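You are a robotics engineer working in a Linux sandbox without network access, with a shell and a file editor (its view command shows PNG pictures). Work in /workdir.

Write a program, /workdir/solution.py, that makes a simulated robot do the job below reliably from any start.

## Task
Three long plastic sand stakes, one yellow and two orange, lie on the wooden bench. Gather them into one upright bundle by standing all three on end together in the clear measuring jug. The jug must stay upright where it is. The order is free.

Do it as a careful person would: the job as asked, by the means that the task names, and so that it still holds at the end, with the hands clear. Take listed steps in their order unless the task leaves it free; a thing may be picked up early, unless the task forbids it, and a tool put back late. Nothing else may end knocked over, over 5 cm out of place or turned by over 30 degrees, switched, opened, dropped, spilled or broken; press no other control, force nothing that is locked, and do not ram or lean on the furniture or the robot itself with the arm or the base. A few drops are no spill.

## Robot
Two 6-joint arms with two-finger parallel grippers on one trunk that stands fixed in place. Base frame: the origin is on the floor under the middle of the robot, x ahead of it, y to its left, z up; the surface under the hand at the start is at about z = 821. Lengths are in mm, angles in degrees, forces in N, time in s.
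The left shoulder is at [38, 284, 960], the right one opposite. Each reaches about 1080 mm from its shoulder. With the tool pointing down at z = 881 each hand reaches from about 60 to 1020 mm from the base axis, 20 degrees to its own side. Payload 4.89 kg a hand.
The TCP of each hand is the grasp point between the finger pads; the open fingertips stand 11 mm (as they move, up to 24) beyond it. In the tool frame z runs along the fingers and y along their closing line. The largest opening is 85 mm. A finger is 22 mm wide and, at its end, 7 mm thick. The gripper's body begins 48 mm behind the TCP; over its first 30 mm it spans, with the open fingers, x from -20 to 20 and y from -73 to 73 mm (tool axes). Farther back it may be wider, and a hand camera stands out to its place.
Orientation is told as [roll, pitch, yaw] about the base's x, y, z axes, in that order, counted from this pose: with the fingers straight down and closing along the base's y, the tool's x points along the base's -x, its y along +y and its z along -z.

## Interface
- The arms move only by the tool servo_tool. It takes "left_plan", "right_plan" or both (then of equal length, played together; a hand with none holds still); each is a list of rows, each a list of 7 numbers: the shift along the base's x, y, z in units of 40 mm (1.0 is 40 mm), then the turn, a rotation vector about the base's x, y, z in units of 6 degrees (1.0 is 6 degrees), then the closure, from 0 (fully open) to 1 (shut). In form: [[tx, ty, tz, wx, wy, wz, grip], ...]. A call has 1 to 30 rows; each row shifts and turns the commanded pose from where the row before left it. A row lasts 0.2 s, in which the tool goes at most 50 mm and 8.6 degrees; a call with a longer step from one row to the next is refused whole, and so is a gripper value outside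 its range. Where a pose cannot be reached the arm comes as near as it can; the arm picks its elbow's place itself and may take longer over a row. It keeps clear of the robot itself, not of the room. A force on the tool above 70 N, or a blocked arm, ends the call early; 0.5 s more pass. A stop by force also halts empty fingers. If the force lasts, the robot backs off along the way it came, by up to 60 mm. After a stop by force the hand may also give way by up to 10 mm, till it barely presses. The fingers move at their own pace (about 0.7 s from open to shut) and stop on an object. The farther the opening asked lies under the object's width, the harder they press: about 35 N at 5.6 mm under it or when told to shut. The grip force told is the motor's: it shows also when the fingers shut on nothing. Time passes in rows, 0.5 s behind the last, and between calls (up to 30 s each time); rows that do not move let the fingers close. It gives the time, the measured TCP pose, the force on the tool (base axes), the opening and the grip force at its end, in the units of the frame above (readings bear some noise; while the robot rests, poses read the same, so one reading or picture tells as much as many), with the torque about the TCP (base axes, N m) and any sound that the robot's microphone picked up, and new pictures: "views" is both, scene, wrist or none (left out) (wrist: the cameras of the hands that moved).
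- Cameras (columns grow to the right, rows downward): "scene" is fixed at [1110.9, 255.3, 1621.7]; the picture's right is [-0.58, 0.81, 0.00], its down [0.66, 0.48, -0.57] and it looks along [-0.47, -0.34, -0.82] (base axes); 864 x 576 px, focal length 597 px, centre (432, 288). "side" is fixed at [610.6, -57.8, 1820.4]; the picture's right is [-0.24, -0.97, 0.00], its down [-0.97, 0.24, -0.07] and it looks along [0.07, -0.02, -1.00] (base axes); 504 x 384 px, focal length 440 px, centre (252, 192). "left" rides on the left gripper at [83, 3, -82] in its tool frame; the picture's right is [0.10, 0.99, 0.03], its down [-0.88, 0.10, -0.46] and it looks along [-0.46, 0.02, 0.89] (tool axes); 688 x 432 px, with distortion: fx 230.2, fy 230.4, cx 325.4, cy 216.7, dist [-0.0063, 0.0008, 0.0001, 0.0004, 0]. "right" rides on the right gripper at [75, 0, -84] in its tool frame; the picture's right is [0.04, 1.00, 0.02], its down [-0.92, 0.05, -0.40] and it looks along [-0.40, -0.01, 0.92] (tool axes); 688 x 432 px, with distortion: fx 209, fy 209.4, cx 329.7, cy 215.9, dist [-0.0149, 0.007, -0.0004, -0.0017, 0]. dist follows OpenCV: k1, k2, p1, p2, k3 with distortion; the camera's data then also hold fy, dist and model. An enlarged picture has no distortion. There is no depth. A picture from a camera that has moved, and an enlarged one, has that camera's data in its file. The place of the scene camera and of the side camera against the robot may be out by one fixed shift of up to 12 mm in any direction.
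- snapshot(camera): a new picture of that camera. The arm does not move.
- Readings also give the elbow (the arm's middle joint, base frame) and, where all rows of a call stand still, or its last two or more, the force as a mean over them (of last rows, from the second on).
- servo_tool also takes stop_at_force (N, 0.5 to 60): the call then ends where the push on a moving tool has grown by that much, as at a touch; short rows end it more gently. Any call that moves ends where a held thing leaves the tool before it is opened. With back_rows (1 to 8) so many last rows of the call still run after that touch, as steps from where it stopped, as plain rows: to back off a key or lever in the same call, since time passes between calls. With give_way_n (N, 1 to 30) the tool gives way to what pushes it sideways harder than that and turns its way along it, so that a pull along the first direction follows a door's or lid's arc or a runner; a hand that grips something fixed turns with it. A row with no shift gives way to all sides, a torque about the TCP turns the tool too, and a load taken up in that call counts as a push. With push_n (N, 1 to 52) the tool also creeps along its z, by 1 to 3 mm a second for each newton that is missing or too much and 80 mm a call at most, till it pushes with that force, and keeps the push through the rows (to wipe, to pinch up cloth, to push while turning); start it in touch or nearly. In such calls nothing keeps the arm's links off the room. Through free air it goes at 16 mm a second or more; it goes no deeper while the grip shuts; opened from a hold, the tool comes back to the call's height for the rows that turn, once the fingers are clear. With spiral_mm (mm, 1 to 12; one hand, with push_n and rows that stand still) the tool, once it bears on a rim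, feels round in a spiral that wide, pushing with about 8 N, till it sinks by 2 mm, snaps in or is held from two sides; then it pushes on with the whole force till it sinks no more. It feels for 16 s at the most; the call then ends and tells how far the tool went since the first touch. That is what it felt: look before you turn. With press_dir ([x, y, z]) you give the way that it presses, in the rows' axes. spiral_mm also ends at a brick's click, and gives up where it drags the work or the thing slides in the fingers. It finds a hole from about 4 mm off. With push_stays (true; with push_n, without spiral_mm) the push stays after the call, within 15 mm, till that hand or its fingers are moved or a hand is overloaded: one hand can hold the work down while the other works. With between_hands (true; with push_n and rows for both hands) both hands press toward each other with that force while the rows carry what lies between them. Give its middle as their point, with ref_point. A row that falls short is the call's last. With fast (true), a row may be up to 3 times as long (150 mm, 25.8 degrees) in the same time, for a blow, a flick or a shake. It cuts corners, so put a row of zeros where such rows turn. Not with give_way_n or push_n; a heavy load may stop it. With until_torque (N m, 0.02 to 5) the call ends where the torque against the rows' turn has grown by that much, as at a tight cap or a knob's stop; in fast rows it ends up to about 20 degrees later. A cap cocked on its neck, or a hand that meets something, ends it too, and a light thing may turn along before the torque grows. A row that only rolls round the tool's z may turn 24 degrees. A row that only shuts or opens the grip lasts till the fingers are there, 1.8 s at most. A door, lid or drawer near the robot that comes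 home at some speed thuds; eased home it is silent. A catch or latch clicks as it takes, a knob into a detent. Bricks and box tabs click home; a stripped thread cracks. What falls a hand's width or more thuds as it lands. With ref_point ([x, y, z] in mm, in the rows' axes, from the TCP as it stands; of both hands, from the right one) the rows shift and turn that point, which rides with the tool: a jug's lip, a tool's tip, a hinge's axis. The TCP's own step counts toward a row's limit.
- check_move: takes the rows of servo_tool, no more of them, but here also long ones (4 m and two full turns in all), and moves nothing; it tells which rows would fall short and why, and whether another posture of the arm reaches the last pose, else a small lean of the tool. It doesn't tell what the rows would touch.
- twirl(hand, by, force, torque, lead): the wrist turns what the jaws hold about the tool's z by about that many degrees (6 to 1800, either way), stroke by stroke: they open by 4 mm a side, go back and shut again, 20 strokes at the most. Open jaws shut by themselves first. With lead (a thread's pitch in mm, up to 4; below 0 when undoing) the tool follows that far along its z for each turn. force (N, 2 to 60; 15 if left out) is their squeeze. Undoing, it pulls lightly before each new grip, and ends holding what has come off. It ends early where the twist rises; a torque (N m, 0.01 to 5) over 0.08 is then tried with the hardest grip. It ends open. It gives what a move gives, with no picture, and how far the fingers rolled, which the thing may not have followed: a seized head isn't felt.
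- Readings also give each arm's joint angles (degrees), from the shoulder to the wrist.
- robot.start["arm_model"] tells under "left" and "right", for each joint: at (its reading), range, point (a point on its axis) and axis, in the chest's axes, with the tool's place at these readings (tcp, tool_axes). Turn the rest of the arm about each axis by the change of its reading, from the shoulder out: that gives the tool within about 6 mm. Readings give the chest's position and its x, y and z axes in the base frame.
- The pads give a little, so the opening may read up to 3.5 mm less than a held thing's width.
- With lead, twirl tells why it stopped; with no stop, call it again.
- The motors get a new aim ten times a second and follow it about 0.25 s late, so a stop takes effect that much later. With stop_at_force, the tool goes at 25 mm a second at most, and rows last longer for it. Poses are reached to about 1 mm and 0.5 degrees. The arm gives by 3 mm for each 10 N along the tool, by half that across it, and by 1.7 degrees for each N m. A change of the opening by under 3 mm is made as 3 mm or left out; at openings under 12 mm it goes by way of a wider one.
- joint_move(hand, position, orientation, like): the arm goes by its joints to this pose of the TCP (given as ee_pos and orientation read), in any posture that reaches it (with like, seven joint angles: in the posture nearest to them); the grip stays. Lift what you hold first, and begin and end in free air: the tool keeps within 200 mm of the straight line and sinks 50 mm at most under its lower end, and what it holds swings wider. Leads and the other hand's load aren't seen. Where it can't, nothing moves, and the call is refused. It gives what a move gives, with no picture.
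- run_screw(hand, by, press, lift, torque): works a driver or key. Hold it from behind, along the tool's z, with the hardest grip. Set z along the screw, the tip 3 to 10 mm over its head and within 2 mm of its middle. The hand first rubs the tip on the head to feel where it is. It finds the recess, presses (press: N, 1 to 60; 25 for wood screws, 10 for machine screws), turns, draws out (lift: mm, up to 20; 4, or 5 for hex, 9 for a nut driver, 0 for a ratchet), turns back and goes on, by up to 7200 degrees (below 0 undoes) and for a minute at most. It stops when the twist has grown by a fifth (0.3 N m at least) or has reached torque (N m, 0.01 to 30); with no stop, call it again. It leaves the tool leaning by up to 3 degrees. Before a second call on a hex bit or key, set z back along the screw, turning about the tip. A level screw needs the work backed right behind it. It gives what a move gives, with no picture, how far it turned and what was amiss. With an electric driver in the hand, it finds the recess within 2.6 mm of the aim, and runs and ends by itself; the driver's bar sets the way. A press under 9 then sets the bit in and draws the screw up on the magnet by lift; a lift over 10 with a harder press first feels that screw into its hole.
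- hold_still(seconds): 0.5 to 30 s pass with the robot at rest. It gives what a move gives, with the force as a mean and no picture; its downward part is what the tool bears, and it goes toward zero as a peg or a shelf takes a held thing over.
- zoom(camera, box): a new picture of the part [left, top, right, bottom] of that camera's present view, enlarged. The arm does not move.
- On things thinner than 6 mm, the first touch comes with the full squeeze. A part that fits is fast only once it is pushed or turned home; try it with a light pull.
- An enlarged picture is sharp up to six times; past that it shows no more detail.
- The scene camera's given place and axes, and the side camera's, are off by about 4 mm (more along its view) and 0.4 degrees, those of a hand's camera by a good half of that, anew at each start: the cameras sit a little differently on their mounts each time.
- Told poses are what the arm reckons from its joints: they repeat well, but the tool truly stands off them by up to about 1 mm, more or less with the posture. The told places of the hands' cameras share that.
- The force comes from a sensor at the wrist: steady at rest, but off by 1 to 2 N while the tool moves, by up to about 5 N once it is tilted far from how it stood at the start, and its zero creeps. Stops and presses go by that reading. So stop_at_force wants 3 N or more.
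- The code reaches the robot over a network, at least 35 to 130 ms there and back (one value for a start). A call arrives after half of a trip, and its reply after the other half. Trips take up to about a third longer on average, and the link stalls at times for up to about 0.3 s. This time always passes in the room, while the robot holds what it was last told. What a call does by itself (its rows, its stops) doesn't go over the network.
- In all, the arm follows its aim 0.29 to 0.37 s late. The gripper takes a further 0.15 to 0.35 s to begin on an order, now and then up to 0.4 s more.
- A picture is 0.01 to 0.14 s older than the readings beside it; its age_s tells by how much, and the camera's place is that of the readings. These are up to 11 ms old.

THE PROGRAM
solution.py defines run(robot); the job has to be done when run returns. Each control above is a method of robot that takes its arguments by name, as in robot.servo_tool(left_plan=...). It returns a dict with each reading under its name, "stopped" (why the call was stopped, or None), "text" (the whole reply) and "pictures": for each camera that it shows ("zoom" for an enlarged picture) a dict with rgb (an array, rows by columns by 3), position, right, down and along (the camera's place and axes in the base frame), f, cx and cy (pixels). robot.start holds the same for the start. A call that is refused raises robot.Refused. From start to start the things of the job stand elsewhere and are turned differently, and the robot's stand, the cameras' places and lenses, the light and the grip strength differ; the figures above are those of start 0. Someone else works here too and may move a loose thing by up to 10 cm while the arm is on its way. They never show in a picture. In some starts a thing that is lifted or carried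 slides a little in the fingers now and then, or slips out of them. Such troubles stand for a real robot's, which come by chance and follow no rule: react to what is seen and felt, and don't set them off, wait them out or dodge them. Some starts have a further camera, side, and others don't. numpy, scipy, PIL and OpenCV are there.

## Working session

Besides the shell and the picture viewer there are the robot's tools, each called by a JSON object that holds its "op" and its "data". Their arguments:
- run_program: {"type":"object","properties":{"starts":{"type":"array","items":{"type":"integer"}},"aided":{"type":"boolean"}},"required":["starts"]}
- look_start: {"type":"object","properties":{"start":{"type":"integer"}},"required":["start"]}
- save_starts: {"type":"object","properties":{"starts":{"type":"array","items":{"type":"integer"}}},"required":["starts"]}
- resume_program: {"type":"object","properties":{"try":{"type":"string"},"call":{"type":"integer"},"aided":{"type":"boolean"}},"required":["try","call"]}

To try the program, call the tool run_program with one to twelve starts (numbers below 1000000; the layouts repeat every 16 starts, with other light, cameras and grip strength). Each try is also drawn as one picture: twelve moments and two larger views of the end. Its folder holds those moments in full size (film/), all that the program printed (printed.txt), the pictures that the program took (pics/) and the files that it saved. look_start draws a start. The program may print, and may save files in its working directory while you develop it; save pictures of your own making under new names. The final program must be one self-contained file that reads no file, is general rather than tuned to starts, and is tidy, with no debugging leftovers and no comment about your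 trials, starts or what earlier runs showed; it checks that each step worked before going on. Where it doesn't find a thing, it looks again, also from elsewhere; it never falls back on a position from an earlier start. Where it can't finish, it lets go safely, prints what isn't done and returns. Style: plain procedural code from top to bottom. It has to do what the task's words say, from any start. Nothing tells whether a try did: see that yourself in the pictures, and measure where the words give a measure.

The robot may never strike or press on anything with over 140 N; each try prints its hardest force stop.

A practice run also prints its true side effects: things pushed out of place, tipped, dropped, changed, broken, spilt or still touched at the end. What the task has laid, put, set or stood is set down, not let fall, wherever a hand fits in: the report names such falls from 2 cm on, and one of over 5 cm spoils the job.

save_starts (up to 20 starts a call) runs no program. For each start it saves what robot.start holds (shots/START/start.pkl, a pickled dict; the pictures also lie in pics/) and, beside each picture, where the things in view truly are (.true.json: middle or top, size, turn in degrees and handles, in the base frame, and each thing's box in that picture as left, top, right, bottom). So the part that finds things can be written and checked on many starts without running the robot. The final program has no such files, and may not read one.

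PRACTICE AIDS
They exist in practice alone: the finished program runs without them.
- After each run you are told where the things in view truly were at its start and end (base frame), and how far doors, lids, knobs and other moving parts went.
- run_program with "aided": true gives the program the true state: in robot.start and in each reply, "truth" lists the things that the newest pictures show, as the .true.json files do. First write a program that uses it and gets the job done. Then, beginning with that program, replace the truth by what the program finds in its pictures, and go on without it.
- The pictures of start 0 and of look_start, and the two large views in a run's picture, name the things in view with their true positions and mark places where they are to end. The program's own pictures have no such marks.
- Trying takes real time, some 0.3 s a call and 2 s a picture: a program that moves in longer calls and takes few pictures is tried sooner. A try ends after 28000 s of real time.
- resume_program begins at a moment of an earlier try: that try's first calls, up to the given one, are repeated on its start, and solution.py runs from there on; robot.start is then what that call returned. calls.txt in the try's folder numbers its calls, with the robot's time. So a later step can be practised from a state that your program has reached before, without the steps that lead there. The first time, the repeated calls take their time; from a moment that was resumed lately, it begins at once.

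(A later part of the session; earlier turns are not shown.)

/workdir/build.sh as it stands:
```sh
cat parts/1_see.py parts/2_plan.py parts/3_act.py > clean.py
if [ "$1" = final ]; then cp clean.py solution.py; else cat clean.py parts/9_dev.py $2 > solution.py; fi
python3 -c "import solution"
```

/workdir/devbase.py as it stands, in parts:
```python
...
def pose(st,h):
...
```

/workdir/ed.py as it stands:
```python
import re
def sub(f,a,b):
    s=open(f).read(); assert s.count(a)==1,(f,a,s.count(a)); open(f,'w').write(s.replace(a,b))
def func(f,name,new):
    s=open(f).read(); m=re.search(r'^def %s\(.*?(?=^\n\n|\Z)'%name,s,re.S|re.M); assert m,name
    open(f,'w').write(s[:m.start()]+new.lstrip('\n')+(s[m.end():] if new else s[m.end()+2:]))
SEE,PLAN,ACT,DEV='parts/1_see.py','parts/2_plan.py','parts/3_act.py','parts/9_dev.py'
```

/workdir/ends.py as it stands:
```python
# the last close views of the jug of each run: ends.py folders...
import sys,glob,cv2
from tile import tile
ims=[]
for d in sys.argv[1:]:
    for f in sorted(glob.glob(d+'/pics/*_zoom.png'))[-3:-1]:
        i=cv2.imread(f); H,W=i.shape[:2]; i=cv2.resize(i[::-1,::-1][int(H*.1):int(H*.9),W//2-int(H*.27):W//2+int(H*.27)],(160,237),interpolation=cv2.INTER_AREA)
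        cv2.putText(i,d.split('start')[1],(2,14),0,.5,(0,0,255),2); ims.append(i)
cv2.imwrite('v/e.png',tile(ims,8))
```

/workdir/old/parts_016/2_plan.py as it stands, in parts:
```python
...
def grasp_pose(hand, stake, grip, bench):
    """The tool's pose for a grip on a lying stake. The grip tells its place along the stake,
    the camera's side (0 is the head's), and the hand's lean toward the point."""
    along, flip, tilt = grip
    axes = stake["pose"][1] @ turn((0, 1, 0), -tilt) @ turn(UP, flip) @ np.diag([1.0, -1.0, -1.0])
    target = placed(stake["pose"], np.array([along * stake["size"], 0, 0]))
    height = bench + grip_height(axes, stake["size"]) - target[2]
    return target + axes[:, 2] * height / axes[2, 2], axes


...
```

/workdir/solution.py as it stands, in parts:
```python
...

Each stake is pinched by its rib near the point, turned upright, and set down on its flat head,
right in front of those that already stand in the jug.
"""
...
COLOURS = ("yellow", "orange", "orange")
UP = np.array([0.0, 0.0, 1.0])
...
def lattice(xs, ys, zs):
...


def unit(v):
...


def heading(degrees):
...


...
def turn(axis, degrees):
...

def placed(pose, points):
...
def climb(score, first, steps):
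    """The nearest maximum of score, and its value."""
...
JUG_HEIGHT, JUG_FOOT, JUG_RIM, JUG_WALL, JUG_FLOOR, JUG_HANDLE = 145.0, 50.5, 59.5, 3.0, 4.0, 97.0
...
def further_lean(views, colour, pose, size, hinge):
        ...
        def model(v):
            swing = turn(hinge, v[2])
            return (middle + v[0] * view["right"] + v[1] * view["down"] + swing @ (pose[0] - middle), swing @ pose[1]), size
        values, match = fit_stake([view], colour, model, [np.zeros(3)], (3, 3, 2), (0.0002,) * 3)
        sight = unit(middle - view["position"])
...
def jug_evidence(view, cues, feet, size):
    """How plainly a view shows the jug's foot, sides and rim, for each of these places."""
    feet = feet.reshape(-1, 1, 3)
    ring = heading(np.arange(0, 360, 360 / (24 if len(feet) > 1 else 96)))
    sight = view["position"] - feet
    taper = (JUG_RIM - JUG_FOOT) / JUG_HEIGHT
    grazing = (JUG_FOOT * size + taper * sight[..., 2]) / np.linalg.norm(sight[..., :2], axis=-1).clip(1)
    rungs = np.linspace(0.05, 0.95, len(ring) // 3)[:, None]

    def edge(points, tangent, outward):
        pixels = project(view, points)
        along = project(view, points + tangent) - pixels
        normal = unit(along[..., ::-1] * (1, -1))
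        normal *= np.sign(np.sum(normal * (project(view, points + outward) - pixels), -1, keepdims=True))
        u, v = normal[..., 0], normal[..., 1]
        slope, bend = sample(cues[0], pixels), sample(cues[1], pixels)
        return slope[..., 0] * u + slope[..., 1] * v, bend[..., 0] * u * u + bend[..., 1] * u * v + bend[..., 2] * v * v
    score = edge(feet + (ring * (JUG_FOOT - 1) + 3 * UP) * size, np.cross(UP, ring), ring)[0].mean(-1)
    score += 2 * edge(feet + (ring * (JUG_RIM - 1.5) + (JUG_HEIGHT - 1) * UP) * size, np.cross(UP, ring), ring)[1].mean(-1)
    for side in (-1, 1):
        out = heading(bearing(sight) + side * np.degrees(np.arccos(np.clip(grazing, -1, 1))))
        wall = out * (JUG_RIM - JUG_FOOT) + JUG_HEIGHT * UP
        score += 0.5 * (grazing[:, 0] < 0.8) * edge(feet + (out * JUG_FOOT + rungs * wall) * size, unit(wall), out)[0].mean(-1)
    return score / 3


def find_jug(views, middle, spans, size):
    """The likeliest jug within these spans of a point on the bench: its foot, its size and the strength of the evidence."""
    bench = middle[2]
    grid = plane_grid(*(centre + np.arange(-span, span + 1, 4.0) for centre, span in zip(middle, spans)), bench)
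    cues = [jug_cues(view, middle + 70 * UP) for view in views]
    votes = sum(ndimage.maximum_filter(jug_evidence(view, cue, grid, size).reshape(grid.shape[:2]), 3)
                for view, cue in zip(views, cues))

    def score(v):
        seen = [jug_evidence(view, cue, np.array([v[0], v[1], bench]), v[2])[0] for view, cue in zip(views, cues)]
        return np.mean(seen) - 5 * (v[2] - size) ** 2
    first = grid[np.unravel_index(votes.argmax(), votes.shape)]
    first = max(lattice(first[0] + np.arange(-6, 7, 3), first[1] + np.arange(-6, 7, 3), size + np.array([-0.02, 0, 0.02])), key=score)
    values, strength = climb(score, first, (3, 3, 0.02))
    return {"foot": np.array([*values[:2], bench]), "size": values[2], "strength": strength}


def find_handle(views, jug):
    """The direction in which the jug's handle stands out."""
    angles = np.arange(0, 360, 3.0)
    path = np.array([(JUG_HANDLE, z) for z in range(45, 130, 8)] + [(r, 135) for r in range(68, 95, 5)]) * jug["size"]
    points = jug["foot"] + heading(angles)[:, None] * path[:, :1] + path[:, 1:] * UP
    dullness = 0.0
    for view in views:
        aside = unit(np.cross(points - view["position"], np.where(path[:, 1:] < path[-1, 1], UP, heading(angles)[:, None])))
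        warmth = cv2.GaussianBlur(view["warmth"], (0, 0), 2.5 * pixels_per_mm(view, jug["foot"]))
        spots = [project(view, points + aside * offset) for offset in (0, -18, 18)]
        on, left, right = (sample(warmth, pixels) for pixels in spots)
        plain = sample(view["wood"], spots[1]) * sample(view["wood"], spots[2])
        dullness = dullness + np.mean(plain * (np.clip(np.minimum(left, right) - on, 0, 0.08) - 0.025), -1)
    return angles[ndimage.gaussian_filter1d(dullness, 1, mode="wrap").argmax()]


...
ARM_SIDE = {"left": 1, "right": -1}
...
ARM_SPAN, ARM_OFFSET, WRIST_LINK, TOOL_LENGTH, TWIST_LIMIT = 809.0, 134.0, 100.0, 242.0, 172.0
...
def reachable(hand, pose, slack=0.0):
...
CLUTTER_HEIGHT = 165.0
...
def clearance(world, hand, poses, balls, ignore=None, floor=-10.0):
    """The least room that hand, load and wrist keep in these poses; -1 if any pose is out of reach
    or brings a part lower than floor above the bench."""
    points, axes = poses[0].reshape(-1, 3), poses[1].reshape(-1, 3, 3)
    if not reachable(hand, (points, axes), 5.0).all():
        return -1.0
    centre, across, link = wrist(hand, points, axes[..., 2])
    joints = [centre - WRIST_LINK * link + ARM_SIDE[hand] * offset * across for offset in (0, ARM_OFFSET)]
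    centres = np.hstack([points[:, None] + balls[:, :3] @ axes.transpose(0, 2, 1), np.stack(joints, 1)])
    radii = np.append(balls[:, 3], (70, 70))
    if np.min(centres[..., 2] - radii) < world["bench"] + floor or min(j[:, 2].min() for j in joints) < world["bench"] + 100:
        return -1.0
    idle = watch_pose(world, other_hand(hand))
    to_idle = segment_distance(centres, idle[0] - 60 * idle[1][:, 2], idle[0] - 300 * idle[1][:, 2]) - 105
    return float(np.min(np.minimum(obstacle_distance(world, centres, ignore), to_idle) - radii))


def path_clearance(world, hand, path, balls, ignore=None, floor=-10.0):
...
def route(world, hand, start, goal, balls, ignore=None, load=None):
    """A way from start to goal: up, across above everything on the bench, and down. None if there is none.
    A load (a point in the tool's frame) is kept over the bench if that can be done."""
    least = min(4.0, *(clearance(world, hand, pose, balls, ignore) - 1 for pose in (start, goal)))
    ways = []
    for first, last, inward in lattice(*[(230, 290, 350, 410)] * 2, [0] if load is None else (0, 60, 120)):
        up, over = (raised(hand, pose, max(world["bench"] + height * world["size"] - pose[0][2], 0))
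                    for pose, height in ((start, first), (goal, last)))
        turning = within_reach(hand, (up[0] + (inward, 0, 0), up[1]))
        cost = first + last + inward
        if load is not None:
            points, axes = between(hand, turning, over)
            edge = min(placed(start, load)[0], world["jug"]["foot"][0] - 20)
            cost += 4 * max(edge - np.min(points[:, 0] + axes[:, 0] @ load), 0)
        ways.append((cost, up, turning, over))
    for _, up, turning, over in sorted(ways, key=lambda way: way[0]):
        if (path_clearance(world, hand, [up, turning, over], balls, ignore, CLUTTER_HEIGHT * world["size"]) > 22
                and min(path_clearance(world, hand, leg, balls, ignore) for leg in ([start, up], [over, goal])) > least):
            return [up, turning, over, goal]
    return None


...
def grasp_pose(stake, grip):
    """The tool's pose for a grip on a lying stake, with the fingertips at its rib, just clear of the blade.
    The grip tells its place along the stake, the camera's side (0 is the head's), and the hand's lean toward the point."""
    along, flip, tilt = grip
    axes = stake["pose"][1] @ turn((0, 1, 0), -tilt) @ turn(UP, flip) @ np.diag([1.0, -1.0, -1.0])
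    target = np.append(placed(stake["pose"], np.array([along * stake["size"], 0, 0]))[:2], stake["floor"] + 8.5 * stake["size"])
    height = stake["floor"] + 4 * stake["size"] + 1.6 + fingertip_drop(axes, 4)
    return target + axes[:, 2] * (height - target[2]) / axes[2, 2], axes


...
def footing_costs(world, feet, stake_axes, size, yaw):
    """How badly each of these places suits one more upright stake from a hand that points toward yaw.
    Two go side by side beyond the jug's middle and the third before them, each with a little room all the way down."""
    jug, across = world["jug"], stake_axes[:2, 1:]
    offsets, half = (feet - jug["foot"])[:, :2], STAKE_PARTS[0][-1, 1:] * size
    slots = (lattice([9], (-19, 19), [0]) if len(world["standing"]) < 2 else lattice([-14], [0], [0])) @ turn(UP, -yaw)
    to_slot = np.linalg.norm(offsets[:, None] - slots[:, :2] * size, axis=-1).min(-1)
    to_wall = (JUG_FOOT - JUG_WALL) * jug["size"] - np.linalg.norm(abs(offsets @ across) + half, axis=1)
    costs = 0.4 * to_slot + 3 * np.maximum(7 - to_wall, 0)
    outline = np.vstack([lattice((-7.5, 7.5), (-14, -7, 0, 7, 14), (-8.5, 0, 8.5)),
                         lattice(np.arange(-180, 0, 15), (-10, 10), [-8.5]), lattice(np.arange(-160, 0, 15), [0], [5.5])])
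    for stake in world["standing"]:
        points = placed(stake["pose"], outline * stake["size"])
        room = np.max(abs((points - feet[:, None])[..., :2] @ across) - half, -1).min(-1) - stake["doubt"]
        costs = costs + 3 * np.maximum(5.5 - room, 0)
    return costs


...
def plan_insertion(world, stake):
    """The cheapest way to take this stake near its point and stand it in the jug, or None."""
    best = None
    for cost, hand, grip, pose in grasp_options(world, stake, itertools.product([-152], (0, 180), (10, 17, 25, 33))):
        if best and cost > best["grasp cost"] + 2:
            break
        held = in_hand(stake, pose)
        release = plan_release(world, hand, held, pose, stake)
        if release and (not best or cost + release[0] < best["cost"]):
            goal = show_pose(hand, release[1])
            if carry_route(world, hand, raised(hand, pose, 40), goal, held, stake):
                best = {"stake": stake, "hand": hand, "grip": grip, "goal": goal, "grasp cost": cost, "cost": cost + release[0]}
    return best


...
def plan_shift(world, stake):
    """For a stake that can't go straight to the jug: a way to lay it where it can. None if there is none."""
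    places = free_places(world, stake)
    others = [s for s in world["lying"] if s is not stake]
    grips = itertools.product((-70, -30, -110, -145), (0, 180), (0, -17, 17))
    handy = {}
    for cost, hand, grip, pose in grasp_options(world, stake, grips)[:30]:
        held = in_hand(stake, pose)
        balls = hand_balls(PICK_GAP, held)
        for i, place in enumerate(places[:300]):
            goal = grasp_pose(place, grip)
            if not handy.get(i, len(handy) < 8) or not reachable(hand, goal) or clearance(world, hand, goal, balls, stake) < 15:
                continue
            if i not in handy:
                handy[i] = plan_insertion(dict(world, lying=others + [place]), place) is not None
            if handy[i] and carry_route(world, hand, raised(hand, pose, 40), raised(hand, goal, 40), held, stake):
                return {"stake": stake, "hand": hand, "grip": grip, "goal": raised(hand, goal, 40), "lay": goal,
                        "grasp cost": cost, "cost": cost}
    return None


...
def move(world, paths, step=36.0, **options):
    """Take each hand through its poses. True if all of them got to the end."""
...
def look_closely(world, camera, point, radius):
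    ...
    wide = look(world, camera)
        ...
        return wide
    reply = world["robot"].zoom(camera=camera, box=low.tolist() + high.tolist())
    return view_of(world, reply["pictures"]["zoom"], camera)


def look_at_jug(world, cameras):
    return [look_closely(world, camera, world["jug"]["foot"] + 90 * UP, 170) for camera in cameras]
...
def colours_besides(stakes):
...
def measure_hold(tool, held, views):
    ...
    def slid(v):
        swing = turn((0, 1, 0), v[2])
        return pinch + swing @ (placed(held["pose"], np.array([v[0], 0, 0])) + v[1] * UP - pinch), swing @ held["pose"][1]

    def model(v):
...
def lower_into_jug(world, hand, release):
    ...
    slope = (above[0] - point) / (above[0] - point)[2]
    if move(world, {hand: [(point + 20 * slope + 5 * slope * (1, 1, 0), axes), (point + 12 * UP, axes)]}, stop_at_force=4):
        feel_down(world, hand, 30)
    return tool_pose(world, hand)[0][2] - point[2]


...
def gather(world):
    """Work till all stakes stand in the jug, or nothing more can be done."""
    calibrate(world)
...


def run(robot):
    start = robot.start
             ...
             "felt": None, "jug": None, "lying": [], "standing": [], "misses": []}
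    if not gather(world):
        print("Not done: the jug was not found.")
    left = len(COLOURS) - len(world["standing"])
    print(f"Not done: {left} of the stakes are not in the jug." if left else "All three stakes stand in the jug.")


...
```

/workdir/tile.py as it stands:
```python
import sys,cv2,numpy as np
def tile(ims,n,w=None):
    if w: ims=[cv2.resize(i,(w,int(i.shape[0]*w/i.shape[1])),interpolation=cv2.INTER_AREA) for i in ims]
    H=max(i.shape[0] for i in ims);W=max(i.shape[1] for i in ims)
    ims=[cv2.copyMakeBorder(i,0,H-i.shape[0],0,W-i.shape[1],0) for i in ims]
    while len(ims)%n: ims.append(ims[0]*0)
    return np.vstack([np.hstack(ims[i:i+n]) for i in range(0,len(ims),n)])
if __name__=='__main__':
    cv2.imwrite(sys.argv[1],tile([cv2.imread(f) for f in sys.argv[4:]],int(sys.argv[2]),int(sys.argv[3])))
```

```bash
cd /workdir && python3 - <<'E'
from ed import *
sub(SEE,'''Each stake is pinched by its rib near the point, turned upright, and set down on its flat head,
right in front of those that already stand in the jug.''','''Each stake is pinched by its rib near the point, turned upright, and set down on its flat head,
close beside those that already stand in the jug.''')
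sub(SEE,'''            swing = turn(hinge, v[2])
            return (middle + v[0] * view["right"] + v[1] * view["down"] + swing @ (pose[0] - middle), swing @ pose[1]), size
''','''            shift, swing = v[0] * view["right"] + v[1] * view["down"], turn(hinge, v[2])
            return (middle + shift + swing @ (pose[0] - middle), swing @ pose[1]), size
''')
sub(SEE,'''    score = edge(feet + (ring * (JUG_FOOT - 1) + 3 * UP) * size, np.cross(UP, ring), ring)[0].mean(-1)
    score += 2 * edge(feet + (ring * (JUG_RIM - 1.5) + (JUG_HEIGHT - 1) * UP) * size, np.cross(UP, ring), ring)[1].mean(-1)
''','''    base, rim = ring * (JUG_FOOT - 1) + 3 * UP, ring * (JUG_RIM - 1.5) + (JUG_HEIGHT - 1) * UP
    score = edge(feet + base * size, np.cross(UP, ring), ring)[0].mean(-1)
    score += 2 * edge(feet + rim * size, np.cross(UP, ring), ring)[1].mean(-1)
''')
sub(SEE,'''        score += 0.5 * (grazing[:, 0] < 0.8) * edge(feet + (out * JUG_FOOT + rungs * wall) * size, unit(wall), out)[0].mean(-1)
''','''        contour = feet + (out * JUG_FOOT + rungs * wall) * size
        score += 0.5 * (grazing[:, 0] < 0.8) * edge(contour, unit(wall), out)[0].mean(-1)
''')
sub(SEE,'''"""The likeliest jug within these spans of a point on the bench: its foot, its size and the strength of the evidence."""''',
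 '''"""The likeliest jug within these spans of a point on the bench: its foot, its size and how plainly it shows."""''')
sub(SEE,'''    first = max(lattice(first[0] + np.arange(-6, 7, 3), first[1] + np.arange(-6, 7, 3), size + np.array([-0.02, 0, 0.02])), key=score)
    values, strength = climb(score, first, (3, 3, 0.02))
''','''    nearby = (*first[:2], size) + lattice(range(-6, 7, 3), range(-6, 7, 3), (-0.02, 0, 0.02))
    values, strength = climb(score, max(nearby, key=score), (3, 3, 0.02))
''')
sub(SEE,'''    dullness = 0.0
''','''    tangents = np.where(path[:, 1:] < path[-1, 1], UP, heading(angles)[:, None])
    dullness = 0.0
''')
sub(SEE,'''view["position"], np.where(path[:, 1:] < path[-1, 1], UP, heading(angles)[:, None])))''','''view["position"], tangents))''')
sub(PLAN,'''    joints = [centre - WRIST_LINK * link + ARM_SIDE[hand] * offset * across for offset in (0, ARM_OFFSET)]
    centres = np.hstack([points[:, None] + balls[:, :3] @ axes.transpose(0, 2, 1), np.stack(joints, 1)])
''','''    joints = np.stack([centre - WRIST_LINK * link + ARM_SIDE[hand] * offset * across for offset in (0, ARM_OFFSET)], 1)
    centres = np.hstack([points[:, None] + balls[:, :3] @ axes.transpose(0, 2, 1), joints])
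''')
sub(PLAN,'min(j[:, 2].min() for j in joints) <','joints[..., 2].min() <')
sub(PLAN,'''        if (path_clearance(world, hand, [up, turning, over], balls, ignore, CLUTTER_HEIGHT * world["size"]) > 22
                and min(path_clearance(world, hand, leg, balls, ignore) for leg in ([start, up], [over, goal])) > least):
''','''        if (path_clearance(world, hand, [up, turning, over], balls, ignore, CLUTTER_HEIGHT * world["size"]) > 22
                and path_clearance(world, hand, [start, up], balls, ignore) > least
                and path_clearance(world, hand, [over, goal], balls, ignore) > least):
''')
sub(PLAN,'''    The grip tells its place along the stake, the camera's side (0 is the head's), and the hand's lean toward the point."""''',
 '''    A grip is a place along the stake, the camera's side (0 is the head's), and the hand's lean toward the point."""''')
sub(PLAN,'''    target = np.append(placed(stake["pose"], np.array([along * stake["size"], 0, 0]))[:2], stake["floor"] + 8.5 * stake["size"])
''','''    target = placed(stake["pose"], np.array([along * stake["size"], 0, 0]))
    target[2] = stake["floor"] + 8.5 * stake["size"]
''')
sub(PLAN,'''lattice(np.arange(-180, 0, 15), (-10, 10), [-8.5]), lattice(np.arange(-160, 0, 15), [0], [5.5])])''','''lattice(range(-180, 0, 15), (-10, 10), [-8.5]), lattice(range(-160, 0, 15), [0], [5.5])])''')
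sub(PLAN,'''"goal": goal, "grasp cost": cost, "cost": cost + release[0]}''','''"goal": goal,
                        "grasp cost": cost, "cost": cost + release[0]}''')
sub(PLAN,'''            if not handy.get(i, len(handy) < 8) or not reachable(hand, goal) or clearance(world, hand, goal, balls, stake) < 15:
''','''            promising = handy.get(i, len(handy) < 8) and reachable(hand, goal)
            if not promising or clearance(world, hand, goal, balls, stake) < 15:
''')
sub(ACT,'''        swing = turn((0, 1, 0), v[2])
        return pinch + swing @ (placed(held["pose"], np.array([v[0], 0, 0])) + v[1] * UP - pinch), swing @ held["pose"][1]
''','''        head, swing = placed(held["pose"], np.array([v[0], 0, 0])) + v[1] * UP, turn((0, 1, 0), v[2])
        return pinch + swing @ (head - pinch), swing @ held["pose"][1]
''')
sub(ACT,'''    if move(world, {hand: [(point + 20 * slope + 5 * slope * (1, 1, 0), axes), (point + 12 * UP, axes)]}, stop_at_force=4):
''','''    if move(world, {hand: [(point + slope * (25, 25, 20), axes), (point + 12 * UP, axes)]}, stop_at_force=4):
''')
sub(ACT,'''    reply = world["robot"].zoom(camera=camera, box=low.tolist() + high.tolist())
''','''    try:
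        reply = world["robot"].zoom(camera=camera, box=low.tolist() + high.tolist())
    except world["robot"].Refused:
        return wide
''')
sub(ACT,'''    """Work till all stakes stand in the jug, or nothing more can be done."""''','''    """Work till all stakes stand in the jug, or nothing more can be done. False if the jug isn't found."""''')
sub(ACT,'''def run(robot):''','''def flaws(world):
    """What is still amiss with the stakes, in words."""
    missing = [f"one {colour} stake is not in the jug" for colour in colours_besides(world["standing"])]
    leaning = [f"one {stake['colour']} stake leans on the jug's rim" for stake in world["standing"]
               if abs(stake["pose"][1][2, 0]) < np.cos(np.radians(20))]
    return missing + leaning


def run(robot):''')
sub(ACT,'''    if not gather(world):
        print("Not done: the jug was not found.")
    left = len(COLOURS) - len(world["standing"])
    print(f"Not done: {left} of the stakes are not in the jug." if left else "All three stakes stand in the jug.")
''','''    amiss = flaws(world) if gather(world) else ["the jug was not found"]
    print(f"Not done: {'; '.join(amiss)}." if amiss else "All three stakes stand upright in the jug.")
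''')
E
sh build.sh final; awk 'length>120' solution.py; wc -l solution.py; grep -n -i "truth\|open(\|pickle\|debug\|TODO" solution.py; python3 t_plan.py 0 9
```

```text
1209 solution.py
0 
   left (0, 17) cost 7/8 twist -78>-10 foot [  8. -18.] heading 0 room 13 t0.9
   right (0, 17) cost 8/9 twist 41>5 foot [ 7. 20.] heading 5 room 8 t2.3
   left (0, 17) cost 8/10 twist 117>-10 foot [-14.   0.] heading 0 room 11 t2.2
9 
   right (0, 17) cost 7/8 twist 69>11 foot [ 8. 18.] heading 0 room 17 t0.8
   left (0, 17) cost 8/10 twist 75>-6 foot [  7. -20.] heading -5 room 8 t1.7
   left (180, 17) cost 7/10 twist 1>172 foot [-14.   0.] heading 0 room 11 t1.5
```

{"op": "run_program", "data": {"starts": [3200,3217,3234,3251,3268,3285,3302,3319,3336,3353,3370,3387]}}

```text
start 3200: the program ran to its end; ended at 237 s after 154 calls; force stops 0; side effects: none; picture: runs/025_start3200/film.png
truly, at the start (base frame, mm): sand stake middle [784.0, -345.0, 829.0], turned 126.0 degrees; jug top [893.0, -62.0, 826.0], turned -179.0 degrees; recycling stand middle [-1177.0, -562.0, 327.0], turned 174.0 degrees; sand stake middle [830.0, 138.0, 829.0], turned 45.0 degrees; sand stake middle [706.0, 171.0, 829.0], turned -100.0 degrees; clothes peg jaw middle [891.0, -340.0, 833.0], turned to -0.0 degrees (shut 0.0, open 13.0); clothes peg middle [891.0, -335.0, 827.0], turned 90.0 degrees; clothes peg jaw middle [925.0, -351.0, 833.0], turned to -0.0 degrees (shut 0.0, open 13.0); clothes peg middle [923.0, -348.0, 827.0], turned 120.0 degrees; clothes peg jaw middle [938.0, -327.0, 833.0], turned to -0.0 degrees (shut 0.0, open 13.0); clothes peg middle [941.0, -331.0, 827.0], turned -61.0 degrees; rechargeable cell middle [930.0, -450.0, 831.0], turned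 -96.0 degrees; peg tray middle [951.0, -351.0, 832.0], turned -96.0 degrees; rechargeable cell middle [927.0, -476.0, 831.0], turned -96.0 degrees; clothes peg jaw middle [969.0, -365.0, 833.0], turned to -0.0 degrees (shut 0.0, open 13.0); rechargeable cell middle [924.0, -501.0, 831.0], turned -96.0 degrees
truly, at the end (base frame, mm): sand stake middle [892.0, -86.0, 919.0], turned -4.0 degrees; jug top [893.0, -62.0, 826.0], turned -180.0 degrees; recycling stand middle [-1177.0, -562.0, 327.0], turned 174.0 degrees; sand stake middle [874.0, -64.0, 918.0], turned -4.0 degrees; sand stake middle [898.0, -48.0, 919.0], turned -4.0 degrees; yellow wind-up lantern light button middle [912.0, -619.0, 957.0], slid to -0.0 (shut 0.0, open 3.0); clothes peg jaw middle [891.0, -340.0, 833.0], turned to -0.0 degrees (shut 0.0, open 13.0); clothes peg middle [891.0, -335.0, 827.0], turned 90.0 degrees; yellow wind-up lantern bail middle [943.0, -622.0, 944.0], turned to -0.0 degrees (shut 0.0, open 90.0); wind-up lantern crank middle [864.0, -613.0, 862.0], turned to -0.0 degrees (shut 0.0, open 360.0); clothes peg jaw middle [925.0, -351.0, 833.0], turned to -0.0 degrees (shut 0.0, open 13.0); rechargeable cell middle [930.0, -450.0, 831.0], turned -96.0 degrees; clothes peg middle [923.0, -348.0, 827.0], turned 120.0 degrees; rechargeable cell middle [927.0, -476.0, 831.0], turned -96.0 degrees; wind-up lantern middle [912.0, -619.0, 887.0], turned -96.0 degrees; rechargeable cell middle [924.0, -501.0, 831.0], turned -96.0 degrees
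truly, parts that move: clothes peg jaw turns from 0 (shut) to 13 (open) degrees: -0 at the start, -0 to -0 on the way, -0 at the end; clothes peg jaw turns from 0 (shut) to 13 (open) degrees: -0 at the start, -0 to -0 on the way, -0 at the end; clothes peg jaw turns from 0 (shut) to 13 (open) degrees: -0 at the start, -0 to -0 on the way, -0 at the end; clothes peg jaw turns from 0 (shut) to 13 (open) degrees: -0 at the start, -0 to -0 on the way, -0 at the end; battery drawer slides from 0 (shut) to 335 (open) mm: 0 at the start, 0 to 0 on the way, 0 at the end; yellow wind-up lantern light button slides from 0 (shut) to 3 (open) mm: -0 at the start, -0 to -0 on the way, -0 at the end; wind-up lantern crank turns from 0 (shut) to 360 (open) degrees: -0 at the start, -0 to -0 on the way, -0 at the end; yellow wind-up lantern bail turns from 0 (shut) to 90 (open) degrees: -0 at the start, -0 to -0 on the way, -0 at the end
The yellow stake didn't reach the floor of the jug.
All three stakes stand upright in the jug.

start 3217: the program ran to its end; ended at 353 s after 211 calls; force stops 0; side effects: none; picture: runs/025_start3217/film.png
truly, at the start (base frame, mm): sand stake middle [784.0, -425.0, 859.0], turned 148.0 degrees; jug top [742.0, -150.0, 855.0], turned 136.0 degrees; recycling stand middle [-1191.0, -794.0, 339.0], turned -178.0 degrees; sand stake middle [775.0, 208.0, 859.0], turned -100.0 degrees; sand stake middle [685.0, 241.0, 859.0], turned -95.0 degrees; soap bar middle [894.0, 285.0, 889.0], turned -175.0 degrees; measuring jug middle [732.0, -140.0, 921.0], turned 136.0 degrees; wash token middle [900.0, 391.0, 852.0], turned -138.0 degrees; laundry capsule middle [916.0, 208.0, 859.0], turned -108.0 degrees; coin middle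 [931.0, 344.0, 852.0], turned -178.0 degrees; wash token middle [937.0, 431.0, 852.0], turned -178.0 degrees; token drawer middle [808.0, 185.0, 738.0], slid to 0.0 (shut 0.0, open 348.0); leather tab middle [893.0, 579.0, 852.0], turned -84.0 degrees; clothes peg jaw middle [899.0, -262.0, 865.0], turned to -0.0 degrees (shut 0.0, open 13.0)
truly, at the end (base frame, mm): sand stake middle [726.0, -148.0, 951.0], turned -6.0 degrees; jug top [742.0, -150.0, 855.0], turned 136.0 degrees; recycling stand middle [-1191.0, -794.0, 339.0], turned -178.0 degrees; sand stake middle [746.0, -169.0, 951.0], turned -50.0 degrees; sand stake middle [751.0, -133.0, 951.0], turned -51.0 degrees
truly, parts that move: token drawer slides from 0 (shut) to 348 (open) mm: 0 at the start, 0 to 0 on the way, 0 at the end; clothes peg jaw turns from 0 (shut) to 13 (open) degrees: -0 at the start, -0 to -0 on the way, -0 at the end; clothes peg jaw turns from 0 (shut) to 13 (open) degrees: -0 at the start, -0 to -0 on the way, -0 at the end; clothes peg jaw turns from 0 (shut) to 13 (open) degrees: -0 at the start, -0 to -0 on the way, -0 at the end; clothes peg jaw turns from 0 (shut) to 13 (open) degrees: -0 at the start, -0 to -0 on the way, -0 at the end; yellow wind-up lantern light button slides from 0 (shut) to 3 (open) mm: -0 at the start, -0 to -0 on the way, -0 at the end; wind-up lantern crank turns from 0 (shut) to 360 (open) degrees: -0 at the start, -0 to -0 on the way, -0 at the end; yellow wind-up lantern bail turns from 0 (shut) to 90 (open) degrees: -0 at the start, -0 to -0 on the way, -0 at the end
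The hand met something above the yellow stake.
The hand met something above the yellow stake.
All three stakes stand upright in the jug.

start 3234: the program ran to its end; ended at 210 s after 138 calls; force stops 0; side effects: none; picture: runs/025_start3234/film.png
truly, at the start (base frame, mm): sand stake middle [719.0, -291.0, 831.0], turned -84.0 degrees; jug top [759.0, -59.0, 826.0], turned -2.0 degrees; sand stake middle [770.0, 311.0, 831.0], turned -99.0 degrees; sand stake middle [866.0, 370.0, 831.0], turned 100.0 degrees; measuring jug middle [773.0, -59.0, 891.0], turned -2.0 degrees; soap bar middle [972.0, 291.0, 837.0], turned -83.0 degrees; laundry capsule middle [993.0, 216.0, 831.0], turned -108.0 degrees; wash token middle [978.0, 395.0, 824.0], turned -138.0 degrees; token drawer middle [887.0, 194.0, 712.0], slid to 0.0 (shut 0.0, open 340.0); coin middle [1008.0, 349.0, 824.0], turned -178.0 degrees
truly, at the end (base frame, mm): sand stake middle [768.0, -81.0, 921.0], turned 175.0 degrees; jug top [759.0, -59.0, 826.0], turned -2.0 degrees; sand stake middle [768.0, -43.0, 921.0], turned 176.0 degrees; sand stake middle [745.0, -60.0, 921.0], turned 176.0 degrees
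truly, parts that move: token drawer slides from 0 (shut) to 340 (open) mm: 0 at the start, 0 to 0 on the way, 0 at the end; clothes peg jaw turns from 0 (shut) to 13 (open) degrees: -0 at the start, -0 to -0 on the way, -0 at the end; clothes peg jaw turns from 0 (shut) to 13 (open) degrees: -0 at the start, -0 to -0 on the way, -0 at the end; yellow wind-up lantern light button slides from 0 (shut) to 3 (open) mm: -0 at the start, -0 to -0 on the way, -0 at the end; wind-up lantern crank turns from 0 (shut) to 360 (open) degrees: -0 at the start, -0 to -0 on the way, -0 at the end; red camp lantern light button slides from 0 (shut) to 3 (open) mm: -0 at the start, -0 to -0 on the way, -0 at the end; yellow wind-up lantern bail turns from 0 (shut) to 90 (open) degrees: -0 at the start, -0 to -0 on the way, -0 at the end; clothes peg jaw turns from 0 (shut) to 13 (open) degrees: -0 at the start, -0 to -0 on the way, -0 at the end
All three stakes stand upright in the jug.

start 3251: the program ran to its end; ended at 207 s after 139 calls; force stops 0; side effects: none; picture: runs/025_start3251/film.png
truly, at the start (base frame, mm): sand stake middle [810.0, -280.0, 837.0], turned 118.0 degrees; jug top [823.0, 63.0, 833.0], turned -161.0 degrees; recycling stand middle [-1028.0, -808.0, 328.0], turned -174.0 degrees; sand stake middle [789.0, 262.0, 837.0], turned 133.0 degrees; sand stake middle [770.0, 558.0, 837.0], turned -112.0 degrees; measuring jug middle [810.0, 59.0, 898.0], turned -161.0 degrees; soap bar middle [942.0, 380.0, 867.0], turned 10.0 degrees
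truly, at the end (base frame, mm): sand stake middle [830.0, 42.0, 927.0], turned 24.0 degrees; jug top [823.0, 63.0, 833.0], turned -161.0 degrees; recycling stand middle [-1028.0, -808.0, 328.0], turned -174.0 degrees; sand stake middle [809.0, 62.0, 927.0], turned 24.0 degrees; sand stake middle [832.0, 80.0, 927.0], turned 24.0 degrees
truly, parts that move: clothes peg jaw turns from 0 (shut) to 13 (open) degrees: -0 at the start, -0 to -0 on the way, -0 at the end; clothes peg jaw turns from 0 (shut) to 13 (open) degrees: -0 at the start, -0 to -0 on the way, -0 at the end; token drawer slides from 0 (shut) to 341 (open) mm: 0 at the start, 0 to 0 on the way, 0 at the end; wind-up lantern crank turns from 0 (shut) to 360 (open) degrees: -0 at the start, -0 to -0 on the way, -0 at the end; yellow wind-up lantern light button slides from 0 (shut) to 3 (open) mm: -0 at the start, -0 to -0 on the way, -0 at the end; red camp lantern light button slides from 0 (shut) to 3 (open) mm: -0 at the start, -0 to -0 on the way, -0 at the end; clothes peg jaw turns from 0 (shut) to 13 (open) degrees: -0 at the start, -0 to -0 on the way, -0 at the end; yellow wind-up lantern bail turns from 0 (shut) to 90 (open) degrees: -0 at the start, -0 to -0 on the way, -0 at the end
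All three stakes stand upright in the jug.

start 3268: the program ran to its end; ended at 218 s after 141 calls; force stops 0; side effects: none; picture: runs/025_start3268/film.png
truly, at the start (base frame, mm): sand stake middle [661.0, -401.0, 844.0], turned -100.0 degrees; jug top [832.0, -205.0, 841.0], turned 169.0 degrees; recycling stand middle [-1227.0, -614.0, 336.0], turned 174.0 degrees; sand stake middle [747.0, -56.0, 844.0], turned -18.0 degrees; sand stake middle [734.0, 184.0, 844.0], turned -51.0 degrees; measuring jug middle [817.0, -202.0, 905.0], turned 169.0 degrees; clothes peg jaw middle [873.0, -400.0, 849.0], turned to -0.0 degrees (shut 0.0, open 13.0); clothes peg middle [873.0, -395.0, 843.0], turned 90.0 degrees; clothes peg jaw middle [907.0, -411.0, 849.0], turned to -0.0 degrees (shut 0.0, open 13.0); clothes peg middle [905.0, -407.0, 843.0], turned 120.0 degrees; clothes peg jaw middle [921.0, -386.0, 849.0], turned to -0.0 degrees (shut 0.0, open 13.0); clothes peg middle [923.0, -390.0, 843.0], turned -61.0 degrees; battery drawer middle [806.0, -330.0, 726.0], slid to 0.0 (shut 0.0, open 340.0); peg tray middle [933.0, -411.0, 848.0], turned -96.0 degrees; rechargeable cell middle [911.0, -512.0, 847.0], turned -96.0 degrees; clothes peg jaw middle [952.0, -425.0, 849.0], turned to -0.0 degrees (shut 0.0, open 13.0)
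truly, at the end (base frame, mm): sand stake middle [840.0, -225.0, 935.0], turned -1.0 degrees; jug top [832.0, -205.0, 841.0], turned 169.0 degrees; recycling stand middle [-1227.0, -614.0, 336.0], turned 174.0 degrees; sand stake middle [817.0, -209.0, 935.0], turned -171.0 degrees; sand stake middle [834.0, -185.0, 935.0], turned -1.0 degrees; yellow wind-up lantern light button middle [893.0, -682.0, 975.0], slid to -0.0 (shut 0.0, open 3.0); wind-up lantern crank middle [844.0, -677.0, 878.0], turned to 0.0 degrees (shut 0.0, open 360.0); yellow wind-up lantern bail middle [924.0, -686.0, 961.0], turned to -0.0 degrees (shut 0.0, open 90.0); red camp lantern light button middle [880.0, -795.0, 975.0], slid to -0.0 (shut 0.0, open 3.0); wind-up lantern middle [893.0, -682.0, 904.0], turned -96.0 degrees
truly, parts that move: clothes peg jaw turns from 0 (shut) to 13 (open) degrees: -0 at the start, -0 to -0 on the way, -0 at the end; clothes peg jaw turns from 0 (shut) to 13 (open) degrees: -0 at the start, -0 to -0 on the way, -0 at the end; clothes peg jaw turns from 0 (shut) to 13 (open) degrees: -0 at the start, -0 to -0 on the way, -0 at the end; battery drawer slides from 0 (shut) to 340 (open) mm: 0 at the start, 0 to 0 on the way, 0 at the end; clothes peg jaw turns from 0 (shut) to 13 (open) degrees: -0 at the start, -0 to -0 on the way, -0 at the end; yellow wind-up lantern light button slides from 0 (shut) to 3 (open) mm: -0 at the start, -0 to -0 on the way, -0 at the end; wind-up lantern crank turns from 0 (shut) to 360 (open) degrees: 0 at the start, 0 to 0 on the way, 0 at the end; clothes peg jaw turns from 0 (shut) to 13 (open) degrees: -0 at the start, -0 to -0 on the way, -0 at the end
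All three stakes stand upright in the jug.

start 3285: the program ran to its end; ended at 378 s after 221 calls; force stops 0; side effects: none; picture: runs/025_start3285/film.png
truly, at the start (base frame, mm): sand stake middle [784.0, -367.0, 903.0], turned 45.0 degrees; jug top [757.0, 14.0, 899.0], turned -21.0 degrees; sand stake middle [766.0, 199.0, 903.0], turned 5.0 degrees; sand stake middle [746.0, 308.0, 903.0], turned 34.0 degrees; measuring jug middle [771.0, 9.0, 969.0], turned -21.0 degrees
truly, at the end (base frame, mm): sand stake middle [740.0, 14.0, 1001.0], turned 147.0 degrees; jug top [757.0, 14.0, 899.0], turned -21.0 degrees; sand stake middle [766.0, 30.0, 1001.0], turned 154.0 degrees; sand stake middle [763.0, -13.0, 1001.0], turned 154.0 degrees
truly, parts that move: clothes peg jaw turns from 0 (shut) to 13 (open) degrees: -0 at the start, -0 to -0 on the way, -0 at the end; yellow wind-up lantern light button slides from 0 (shut) to 3 (open) mm: -0 at the start, -0 to -0 on the way, -0 at the end; wind-up lantern crank turns from 0 (shut) to 360 (open) degrees: -0 at the start, -0 to -0 on the way, -0 at the end; red camp lantern light button slides from 0 (shut) to 3 (open) mm: -0 at the start, -0 to -0 on the way, -0 at the end; yellow wind-up lantern bail turns from 0 (shut) to 90 (open) degrees: -0 at the start, -0 to -0 on the way, -0 at the end; clothes peg jaw turns from 0 (shut) to 13 (open) degrees: -0 at the start, -0 to -0 on the way, -0 at the end; clothes peg jaw turns from 0 (shut) to 13 (open) degrees: -0 at the start, -0 to -0 on the way, -0 at the end; clothes peg jaw turns from 0 (shut) to 13 (open) degrees: -0 at the start, -0 to -0 on the way, -0 at the end
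The yellow stake slipped out of the fingers.
The yellow stake slipped out of the fingers.
All three stakes stand upright in the jug.

start 3302: the program ran to its end; ended at 282 s after 179 calls; force stops 0; side effects: none; picture: runs/025_start3302/film.png
truly, at the start (base frame, mm): sand stake middle [729.0, -7.0, 824.0], turned 75.0 degrees; jug top [890.0, 16.0, 821.0], turned 155.0 degrees; recycling stand middle [-1101.0, -692.0, 320.0], turned -179.0 degrees; sand stake middle [783.0, 221.0, 824.0], turned -19.0 degrees; sand stake middle [704.0, 382.0, 824.0], turned 81.0 degrees; leather tab middle [950.0, 599.0, 818.0], turned -85.0 degrees; wash token middle [953.0, 416.0, 818.0], turned -139.0 degrees; measuring jug middle [876.0, 22.0, 885.0], turned 155.0 degrees; leather tab middle [949.0, 669.0, 818.0], turned -89.0 degrees; soap bar middle [945.0, 313.0, 830.0], turned -84.0 degrees
truly, at the end (base frame, mm): sand stake middle [870.0, 17.0, 914.0], turned -5.0 degrees; jug top [890.0, 16.0, 821.0], turned 155.0 degrees; recycling stand middle [-1101.0, -692.0, 320.0], turned -179.0 degrees; sand stake middle [890.0, -6.0, 915.0], turned -6.0 degrees; sand stake middle [898.0, 33.0, 915.0], turned -6.0 degrees; yellow wind-up lantern light button middle [994.0, -492.0, 954.0], slid to -0.0 (shut 0.0, open 3.0)
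truly, parts that move: clothes peg jaw turns from 0 (shut) to 13 (open) degrees: -0 at the start, -0 to -0 on the way, -0 at the end; clothes peg jaw turns from 0 (shut) to 13 (open) degrees: -0 at the start, -0 to -0 on the way, -0 at the end; clothes peg jaw turns from 0 (shut) to 13 (open) degrees: -0 at the start, -0 to -0 on the way, -0 at the end; yellow wind-up lantern light button slides from 0 (shut) to 3 (open) mm: -0 at the start, -0 to -0 on the way, -0 at the end; red camp lantern light button slides from 0 (shut) to 3 (open) mm: -0 at the start, -0 to -0 on the way, -0 at the end; wind-up lantern crank turns from 0 (shut) to 360 (open) degrees: -0 at the start, -0 to -0 on the way, -0 at the end; yellow wind-up lantern bail turns from 0 (shut) to 90 (open) degrees: -0 at the start, -0 to -0 on the way, -0 at the end; red camp lantern bail turns from 0 (shut) to 90 (open) degrees: -0 at the start, -0 to -0 on the way, -0 at the end
The orange stake didn't reach the floor of the jug.
The yellow stake slipped out of the fingers.
All three stakes stand upright in the jug.

start 3319: the program ran to its end; ended at 802 s after 442 calls; force stops 0; side effects: none; picture: runs/025_start3319/film.png
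truly, at the start (base frame, mm): sand stake middle [720.0, -340.0, 960.0], turned 68.0 degrees; jug top [769.0, 25.0, 955.0], turned -83.0 degrees; recycling stand middle [-1363.0, -832.0, 384.0], turned -179.0 degrees; sand stake middle [799.0, 206.0, 960.0], turned 4.0 degrees; sand stake middle [803.0, 381.0, 960.0], turned -40.0 degrees
truly, at the end (base frame, mm): sand stake middle [776.0, 9.0, 1062.0], turned -173.0 degrees; jug top [769.0, 25.0, 955.0], turned -83.0 degrees; recycling stand middle [-1363.0, -832.0, 384.0], turned -179.0 degrees; sand stake middle [750.0, 30.0, 1062.0], turned 115.0 degrees; sand stake middle [778.0, 50.0, 1062.0], turned 115.0 degrees
truly, parts that move: yellow wind-up lantern light button slides from 0 (shut) to 3 (open) mm: -0 at the start, -0 to -0 on the way, -0 at the end; clothes peg jaw turns from 0 (shut) to 13 (open) degrees: -0 at the start, -0 to -0 on the way, -0 at the end; wind-up lantern crank turns from 0 (shut) to 360 (open) degrees: -0 at the start, -0 to -0 on the way, -0 at the end; yellow wind-up lantern bail turns from 0 (shut) to 90 (open) degrees: -0 at the start, -0 to -0 on the way, -0 at the end; clothes peg jaw turns from 0 (shut) to 13 (open) degrees: -0 at the start, -0 to -0 on the way, -0 at the end; clothes peg jaw turns from 0 (shut) to 13 (open) degrees: -0 at the start, -0 to -0 on the way, -0 at the end; clothes peg jaw turns from 0 (shut) to 13 (open) degrees: -0 at the start, -0 to -0 on the way, -0 at the end; battery drawer slides from 0 (shut) to 385 (open) mm: 0 at the start, 0 to 0 on the way, 0 at the end
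The fingers missed the orange stake.
All three stakes stand upright in the jug.

start 3336: the program ran to its end; ended at 253 s after 161 calls; force stops 0; side effects: none; picture: runs/025_start3336/film.png
truly, at the start (base frame, mm): sand stake middle [847.0, -171.0, 858.0], turned 93.0 degrees; jug top [775.0, 55.0, 854.0], turned -177.0 degrees; recycling stand middle [-1151.0, -755.0, 340.0], turned -178.0 degrees; sand stake middle [675.0, 259.0, 858.0], turned -69.0 degrees; sand stake middle [814.0, 351.0, 858.0], turned 66.0 degrees; measuring jug middle [761.0, 54.0, 920.0], turned -177.0 degrees
truly, at the end (base frame, mm): sand stake middle [762.0, 51.0, 950.0], turned 180.0 degrees; jug top [775.0, 55.0, 854.0], turned -177.0 degrees; recycling stand middle [-1151.0, -755.0, 340.0], turned -178.0 degrees; sand stake middle [783.0, 71.0, 950.0], turned -168.0 degrees; sand stake middle [783.0, 32.0, 950.0], turned 7.0 degrees
truly, parts that move: clothes peg jaw turns from 0 (shut) to 13 (open) degrees: -0 at the start, -0 to -0 on the way, -0 at the end; clothes peg jaw turns from 0 (shut) to 13 (open) degrees: -0 at the start, -0 to -0 on the way, -0 at the end; clothes peg jaw turns from 0 (shut) to 13 (open) degrees: -0 at the start, -0 to -0 on the way, -0 at the end; yellow wind-up lantern light button slides from 0 (shut) to 3 (open) mm: -0 at the start, -0 to -0 on the way, -0 at the end; wind-up lantern crank turns from 0 (shut) to 360 (open) degrees: -0 at the start, -0 to -0 on the way, -0 at the end; red camp lantern light button slides from 0 (shut) to 3 (open) mm: -0 at the start, -0 to -0 on the way, -0 at the end; yellow wind-up lantern bail turns from 0 (shut) to 90 (open) degrees: -0 at the start, -0 to -0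 on the way, -0 at the end; red camp lantern bail turns from 0 (shut) to 90 (open) degrees: -0 at the start, -0 to -0 on the way, -0 at the end
The hand met something above the orange stake.
All three stakes stand upright in the jug.

start 3353: the program ran to its end; ended at 243 s after 141 calls; force stops 0; side effects: none; picture: runs/025_start3353/film.png
truly, at the start (base frame, mm): sand stake middle [779.0, -346.0, 832.0], turned 95.0 degrees; jug top [821.0, 38.0, 828.0], turned 9.0 degrees; recycling stand middle [-1035.0, -829.0, 331.0], turned -175.0 degrees; sand stake middle [817.0, 186.0, 832.0], turned -8.0 degrees; sand stake middle [808.0, 312.0, 832.0], turned 97.0 degrees; clothes peg jaw middle [954.0, -223.0, 837.0], turned to -0.0 degrees (shut 0.0, open 13.0); soap bar middle [925.0, 303.0, 838.0], turned -80.0 degrees; clothes peg middle [953.0, -218.0, 830.0], turned 101.0 degrees; measuring jug middle [835.0, 40.0, 891.0], turned 9.0 degrees; wash token middle [926.0, 405.0, 825.0], turned -135.0 degrees; clothes peg jaw middle [990.0, -228.0, 837.0], turned to -0.0 degrees (shut 0.0, open 13.0); clothes peg middle [987.0, -224.0, 830.0], turned 131.0 degrees; laundry capsule middle [949.0, 230.0, 832.0], turned -105.0 degrees; coin middle [957.0, 361.0, 825.0], turned -175.0 degrees; clothes peg jaw middle [998.0, -200.0, 837.0], turned to -0.0 degrees (shut 0.0, open 13.0); rechargeable cell middle [1012.0, -323.0, 834.0], turned -85.0 degrees
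truly, at the end (base frame, mm): sand stake middle [832.0, 17.0, 921.0], turned -167.0 degrees; jug top [821.0, 38.0, 828.0], turned 9.0 degrees; recycling stand middle [-1035.0, -829.0, 331.0], turned -175.0 degrees; sand stake middle [806.0, 34.0, 921.0], turned -167.0 degrees; sand stake middle [827.0, 54.0, 921.0], turned -162.0 degrees
truly, parts that move: clothes peg jaw turns from 0 (shut) to 13 (open) degrees: -0 at the start, -0 to -0 on the way, -0 at the end; clothes peg jaw turns from 0 (shut) to 13 (open) degrees: -0 at the start, -0 to -0 on the way, -0 at the end; clothes peg jaw turns from 0 (shut) to 13 (open) degrees: -0 at the start, -0 to -0 on the way, -0 at the end; yellow wind-up lantern light button slides from 0 (shut) to 3 (open) mm: -0 at the start, -0 to -0 on the way, -0 at the end; wind-up lantern crank turns from 0 (shut) to 360 (open) degrees: -0 at the start, -0 to -0 on the way, -0 at the end; red camp lantern light button slides from 0 (shut) to 3 (open) mm: -0 at the start, -0 to -0 on the way, -0 at the end; yellow wind-up lantern bail turns from 0 (shut) to 90 (open) degrees: -0 at the start, -0 to -0 on the way, -0 at the end; red camp lantern bail turns from 0 (shut) to 90 (open) degrees: -0 at the start, -0 to -0 on the way, -0 at the end
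All three stakes stand upright in the jug.

start 3370: the program ran to its end; ended at 226 s after 142 calls; force stops 0; side effects: none; picture: runs/025_start3370/film.png
truly, at the start (base frame, mm): sand stake middle [663.0, -432.0, 955.0], turned 88.0 degrees; jug top [791.0, -157.0, 950.0], turned -113.0 degrees; recycling stand middle [-1433.0, -809.0, 377.0], turned 177.0 degrees; sand stake middle [791.0, 246.0, 955.0], turned -177.0 degrees; sand stake middle [761.0, 83.0, 955.0], turned -66.0 degrees; measuring jug middle [785.0, -171.0, 1024.0], turned -113.0 degrees
truly, at the end (base frame, mm): sand stake middle [801.0, -181.0, 1058.0], turned 85.0 degrees; jug top [791.0, -157.0, 950.0], turned -113.0 degrees; recycling stand middle [-1433.0, -809.0, 377.0], turned 177.0 degrees; sand stake middle [777.0, -159.0, 1058.0], turned 85.0 degrees; sand stake middle [802.0, -139.0, 1058.0], turned 85.0 degrees
truly, parts that move: clothes peg jaw turns from 0 (shut) to 13 (open) degrees: -0 at the start, -0 to -0 on the way, -0 at the end; yellow wind-up lantern light button slides from 0 (shut) to 3 (open) mm: -0 at the start, -0 to -0 on the way, -0 at the end; wind-up lantern crank turns from 0 (shut) to 360 (open) degrees: -0 at the start, -0 to -0 on the way, -0 at the end; clothes peg jaw turns from 0 (shut) to 13 (open) degrees: -0 at the start, -0 to -0 on the way, -0 at the end; clothes peg jaw turns from 0 (shut) to 13 (open) degrees: -0 at the start, -0 to -0 on the way, -0 at the end; battery drawer slides from 0 (shut) to 386 (open) mm: 0 at the start, 0 to 0 on the way, 0 at the end; clothes peg jaw turns from 0 (shut) to 13 (open) degrees: -0 at the start, -0 to -0 on the way, -0 at the end; token drawer slides from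 0 (shut) to 386 (open) mm: 0 at the start, 0 to 0 on the way, 0 at the end
All three stakes stand upright in the jug.

start 3387: the program ran to its end; ended at 223 s after 140 calls; force stops 0; side effects: none; picture: runs/025_start3387/film.png
truly, at the start (base frame, mm): sand stake middle [768.0, -391.0, 939.0], turned -100.0 degrees; jug top [759.0, -98.0, 935.0], turned 51.0 degrees; recycling stand middle [-1382.0, -870.0, 370.0], turned -179.0 degrees; sand stake middle [671.0, 153.0, 939.0], turned -73.0 degrees; sand stake middle [694.0, 390.0, 939.0], turned 61.0 degrees; measuring jug middle [769.0, -86.0, 1007.0], turned 51.0 degrees
truly, at the end (base frame, mm): sand stake middle [746.0, -102.0, 1040.0], turned -143.0 degrees; jug top [759.0, -98.0, 935.0], turned 51.0 degrees; recycling stand middle [-1382.0, -870.0, 370.0], turned -179.0 degrees; sand stake middle [768.0, -81.0, 1040.0], turned -143.0 degrees; sand stake middle [769.0, -122.0, 1040.0], turned -143.0 degrees
truly, parts that move: yellow wind-up lantern light button slides from 0 (shut) to 3 (open) mm: -0 at the start, -0 to -0 on the way, -0 at the end; wind-up lantern crank turns from 0 (shut) to 360 (open) degrees: 0 at the start, 0 to 0 on the way, 0 at the end; yellow wind-up lantern bail turns from 0 (shut) to 90 (open) degrees: -0 at the start, -0 to -0 on the way, -0 at the end; clothes peg jaw turns from 0 (shut) to 13 (open) degrees: -0 at the start, -0 to -0 on the way, -0 at the end; clothes peg jaw turns from 0 (shut) to 13 (open) degrees: -0 at the start, -0 to -0 on the way, -0 at the end; clothes peg jaw turns from 0 (shut) to 13 (open) degrees: -0 at the start, -0 to -0 on the way, -0 at the end; token drawer slides from 0 (shut) to 380 (open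) mm: 0 at the start, 0 to 0 on the way, 0 at the end; battery drawer slides from 0 (shut) to 380 (open) mm: 0 at the start, 0 to 0 on the way, 0 at the end
All three stakes stand upright in the jug.
```

```bash
cd /workdir && cp -r parts old/parts_025 && cp solution.py old/solution_025.py && python3 ends.py runs/025_*
```

```text
(no output)
```

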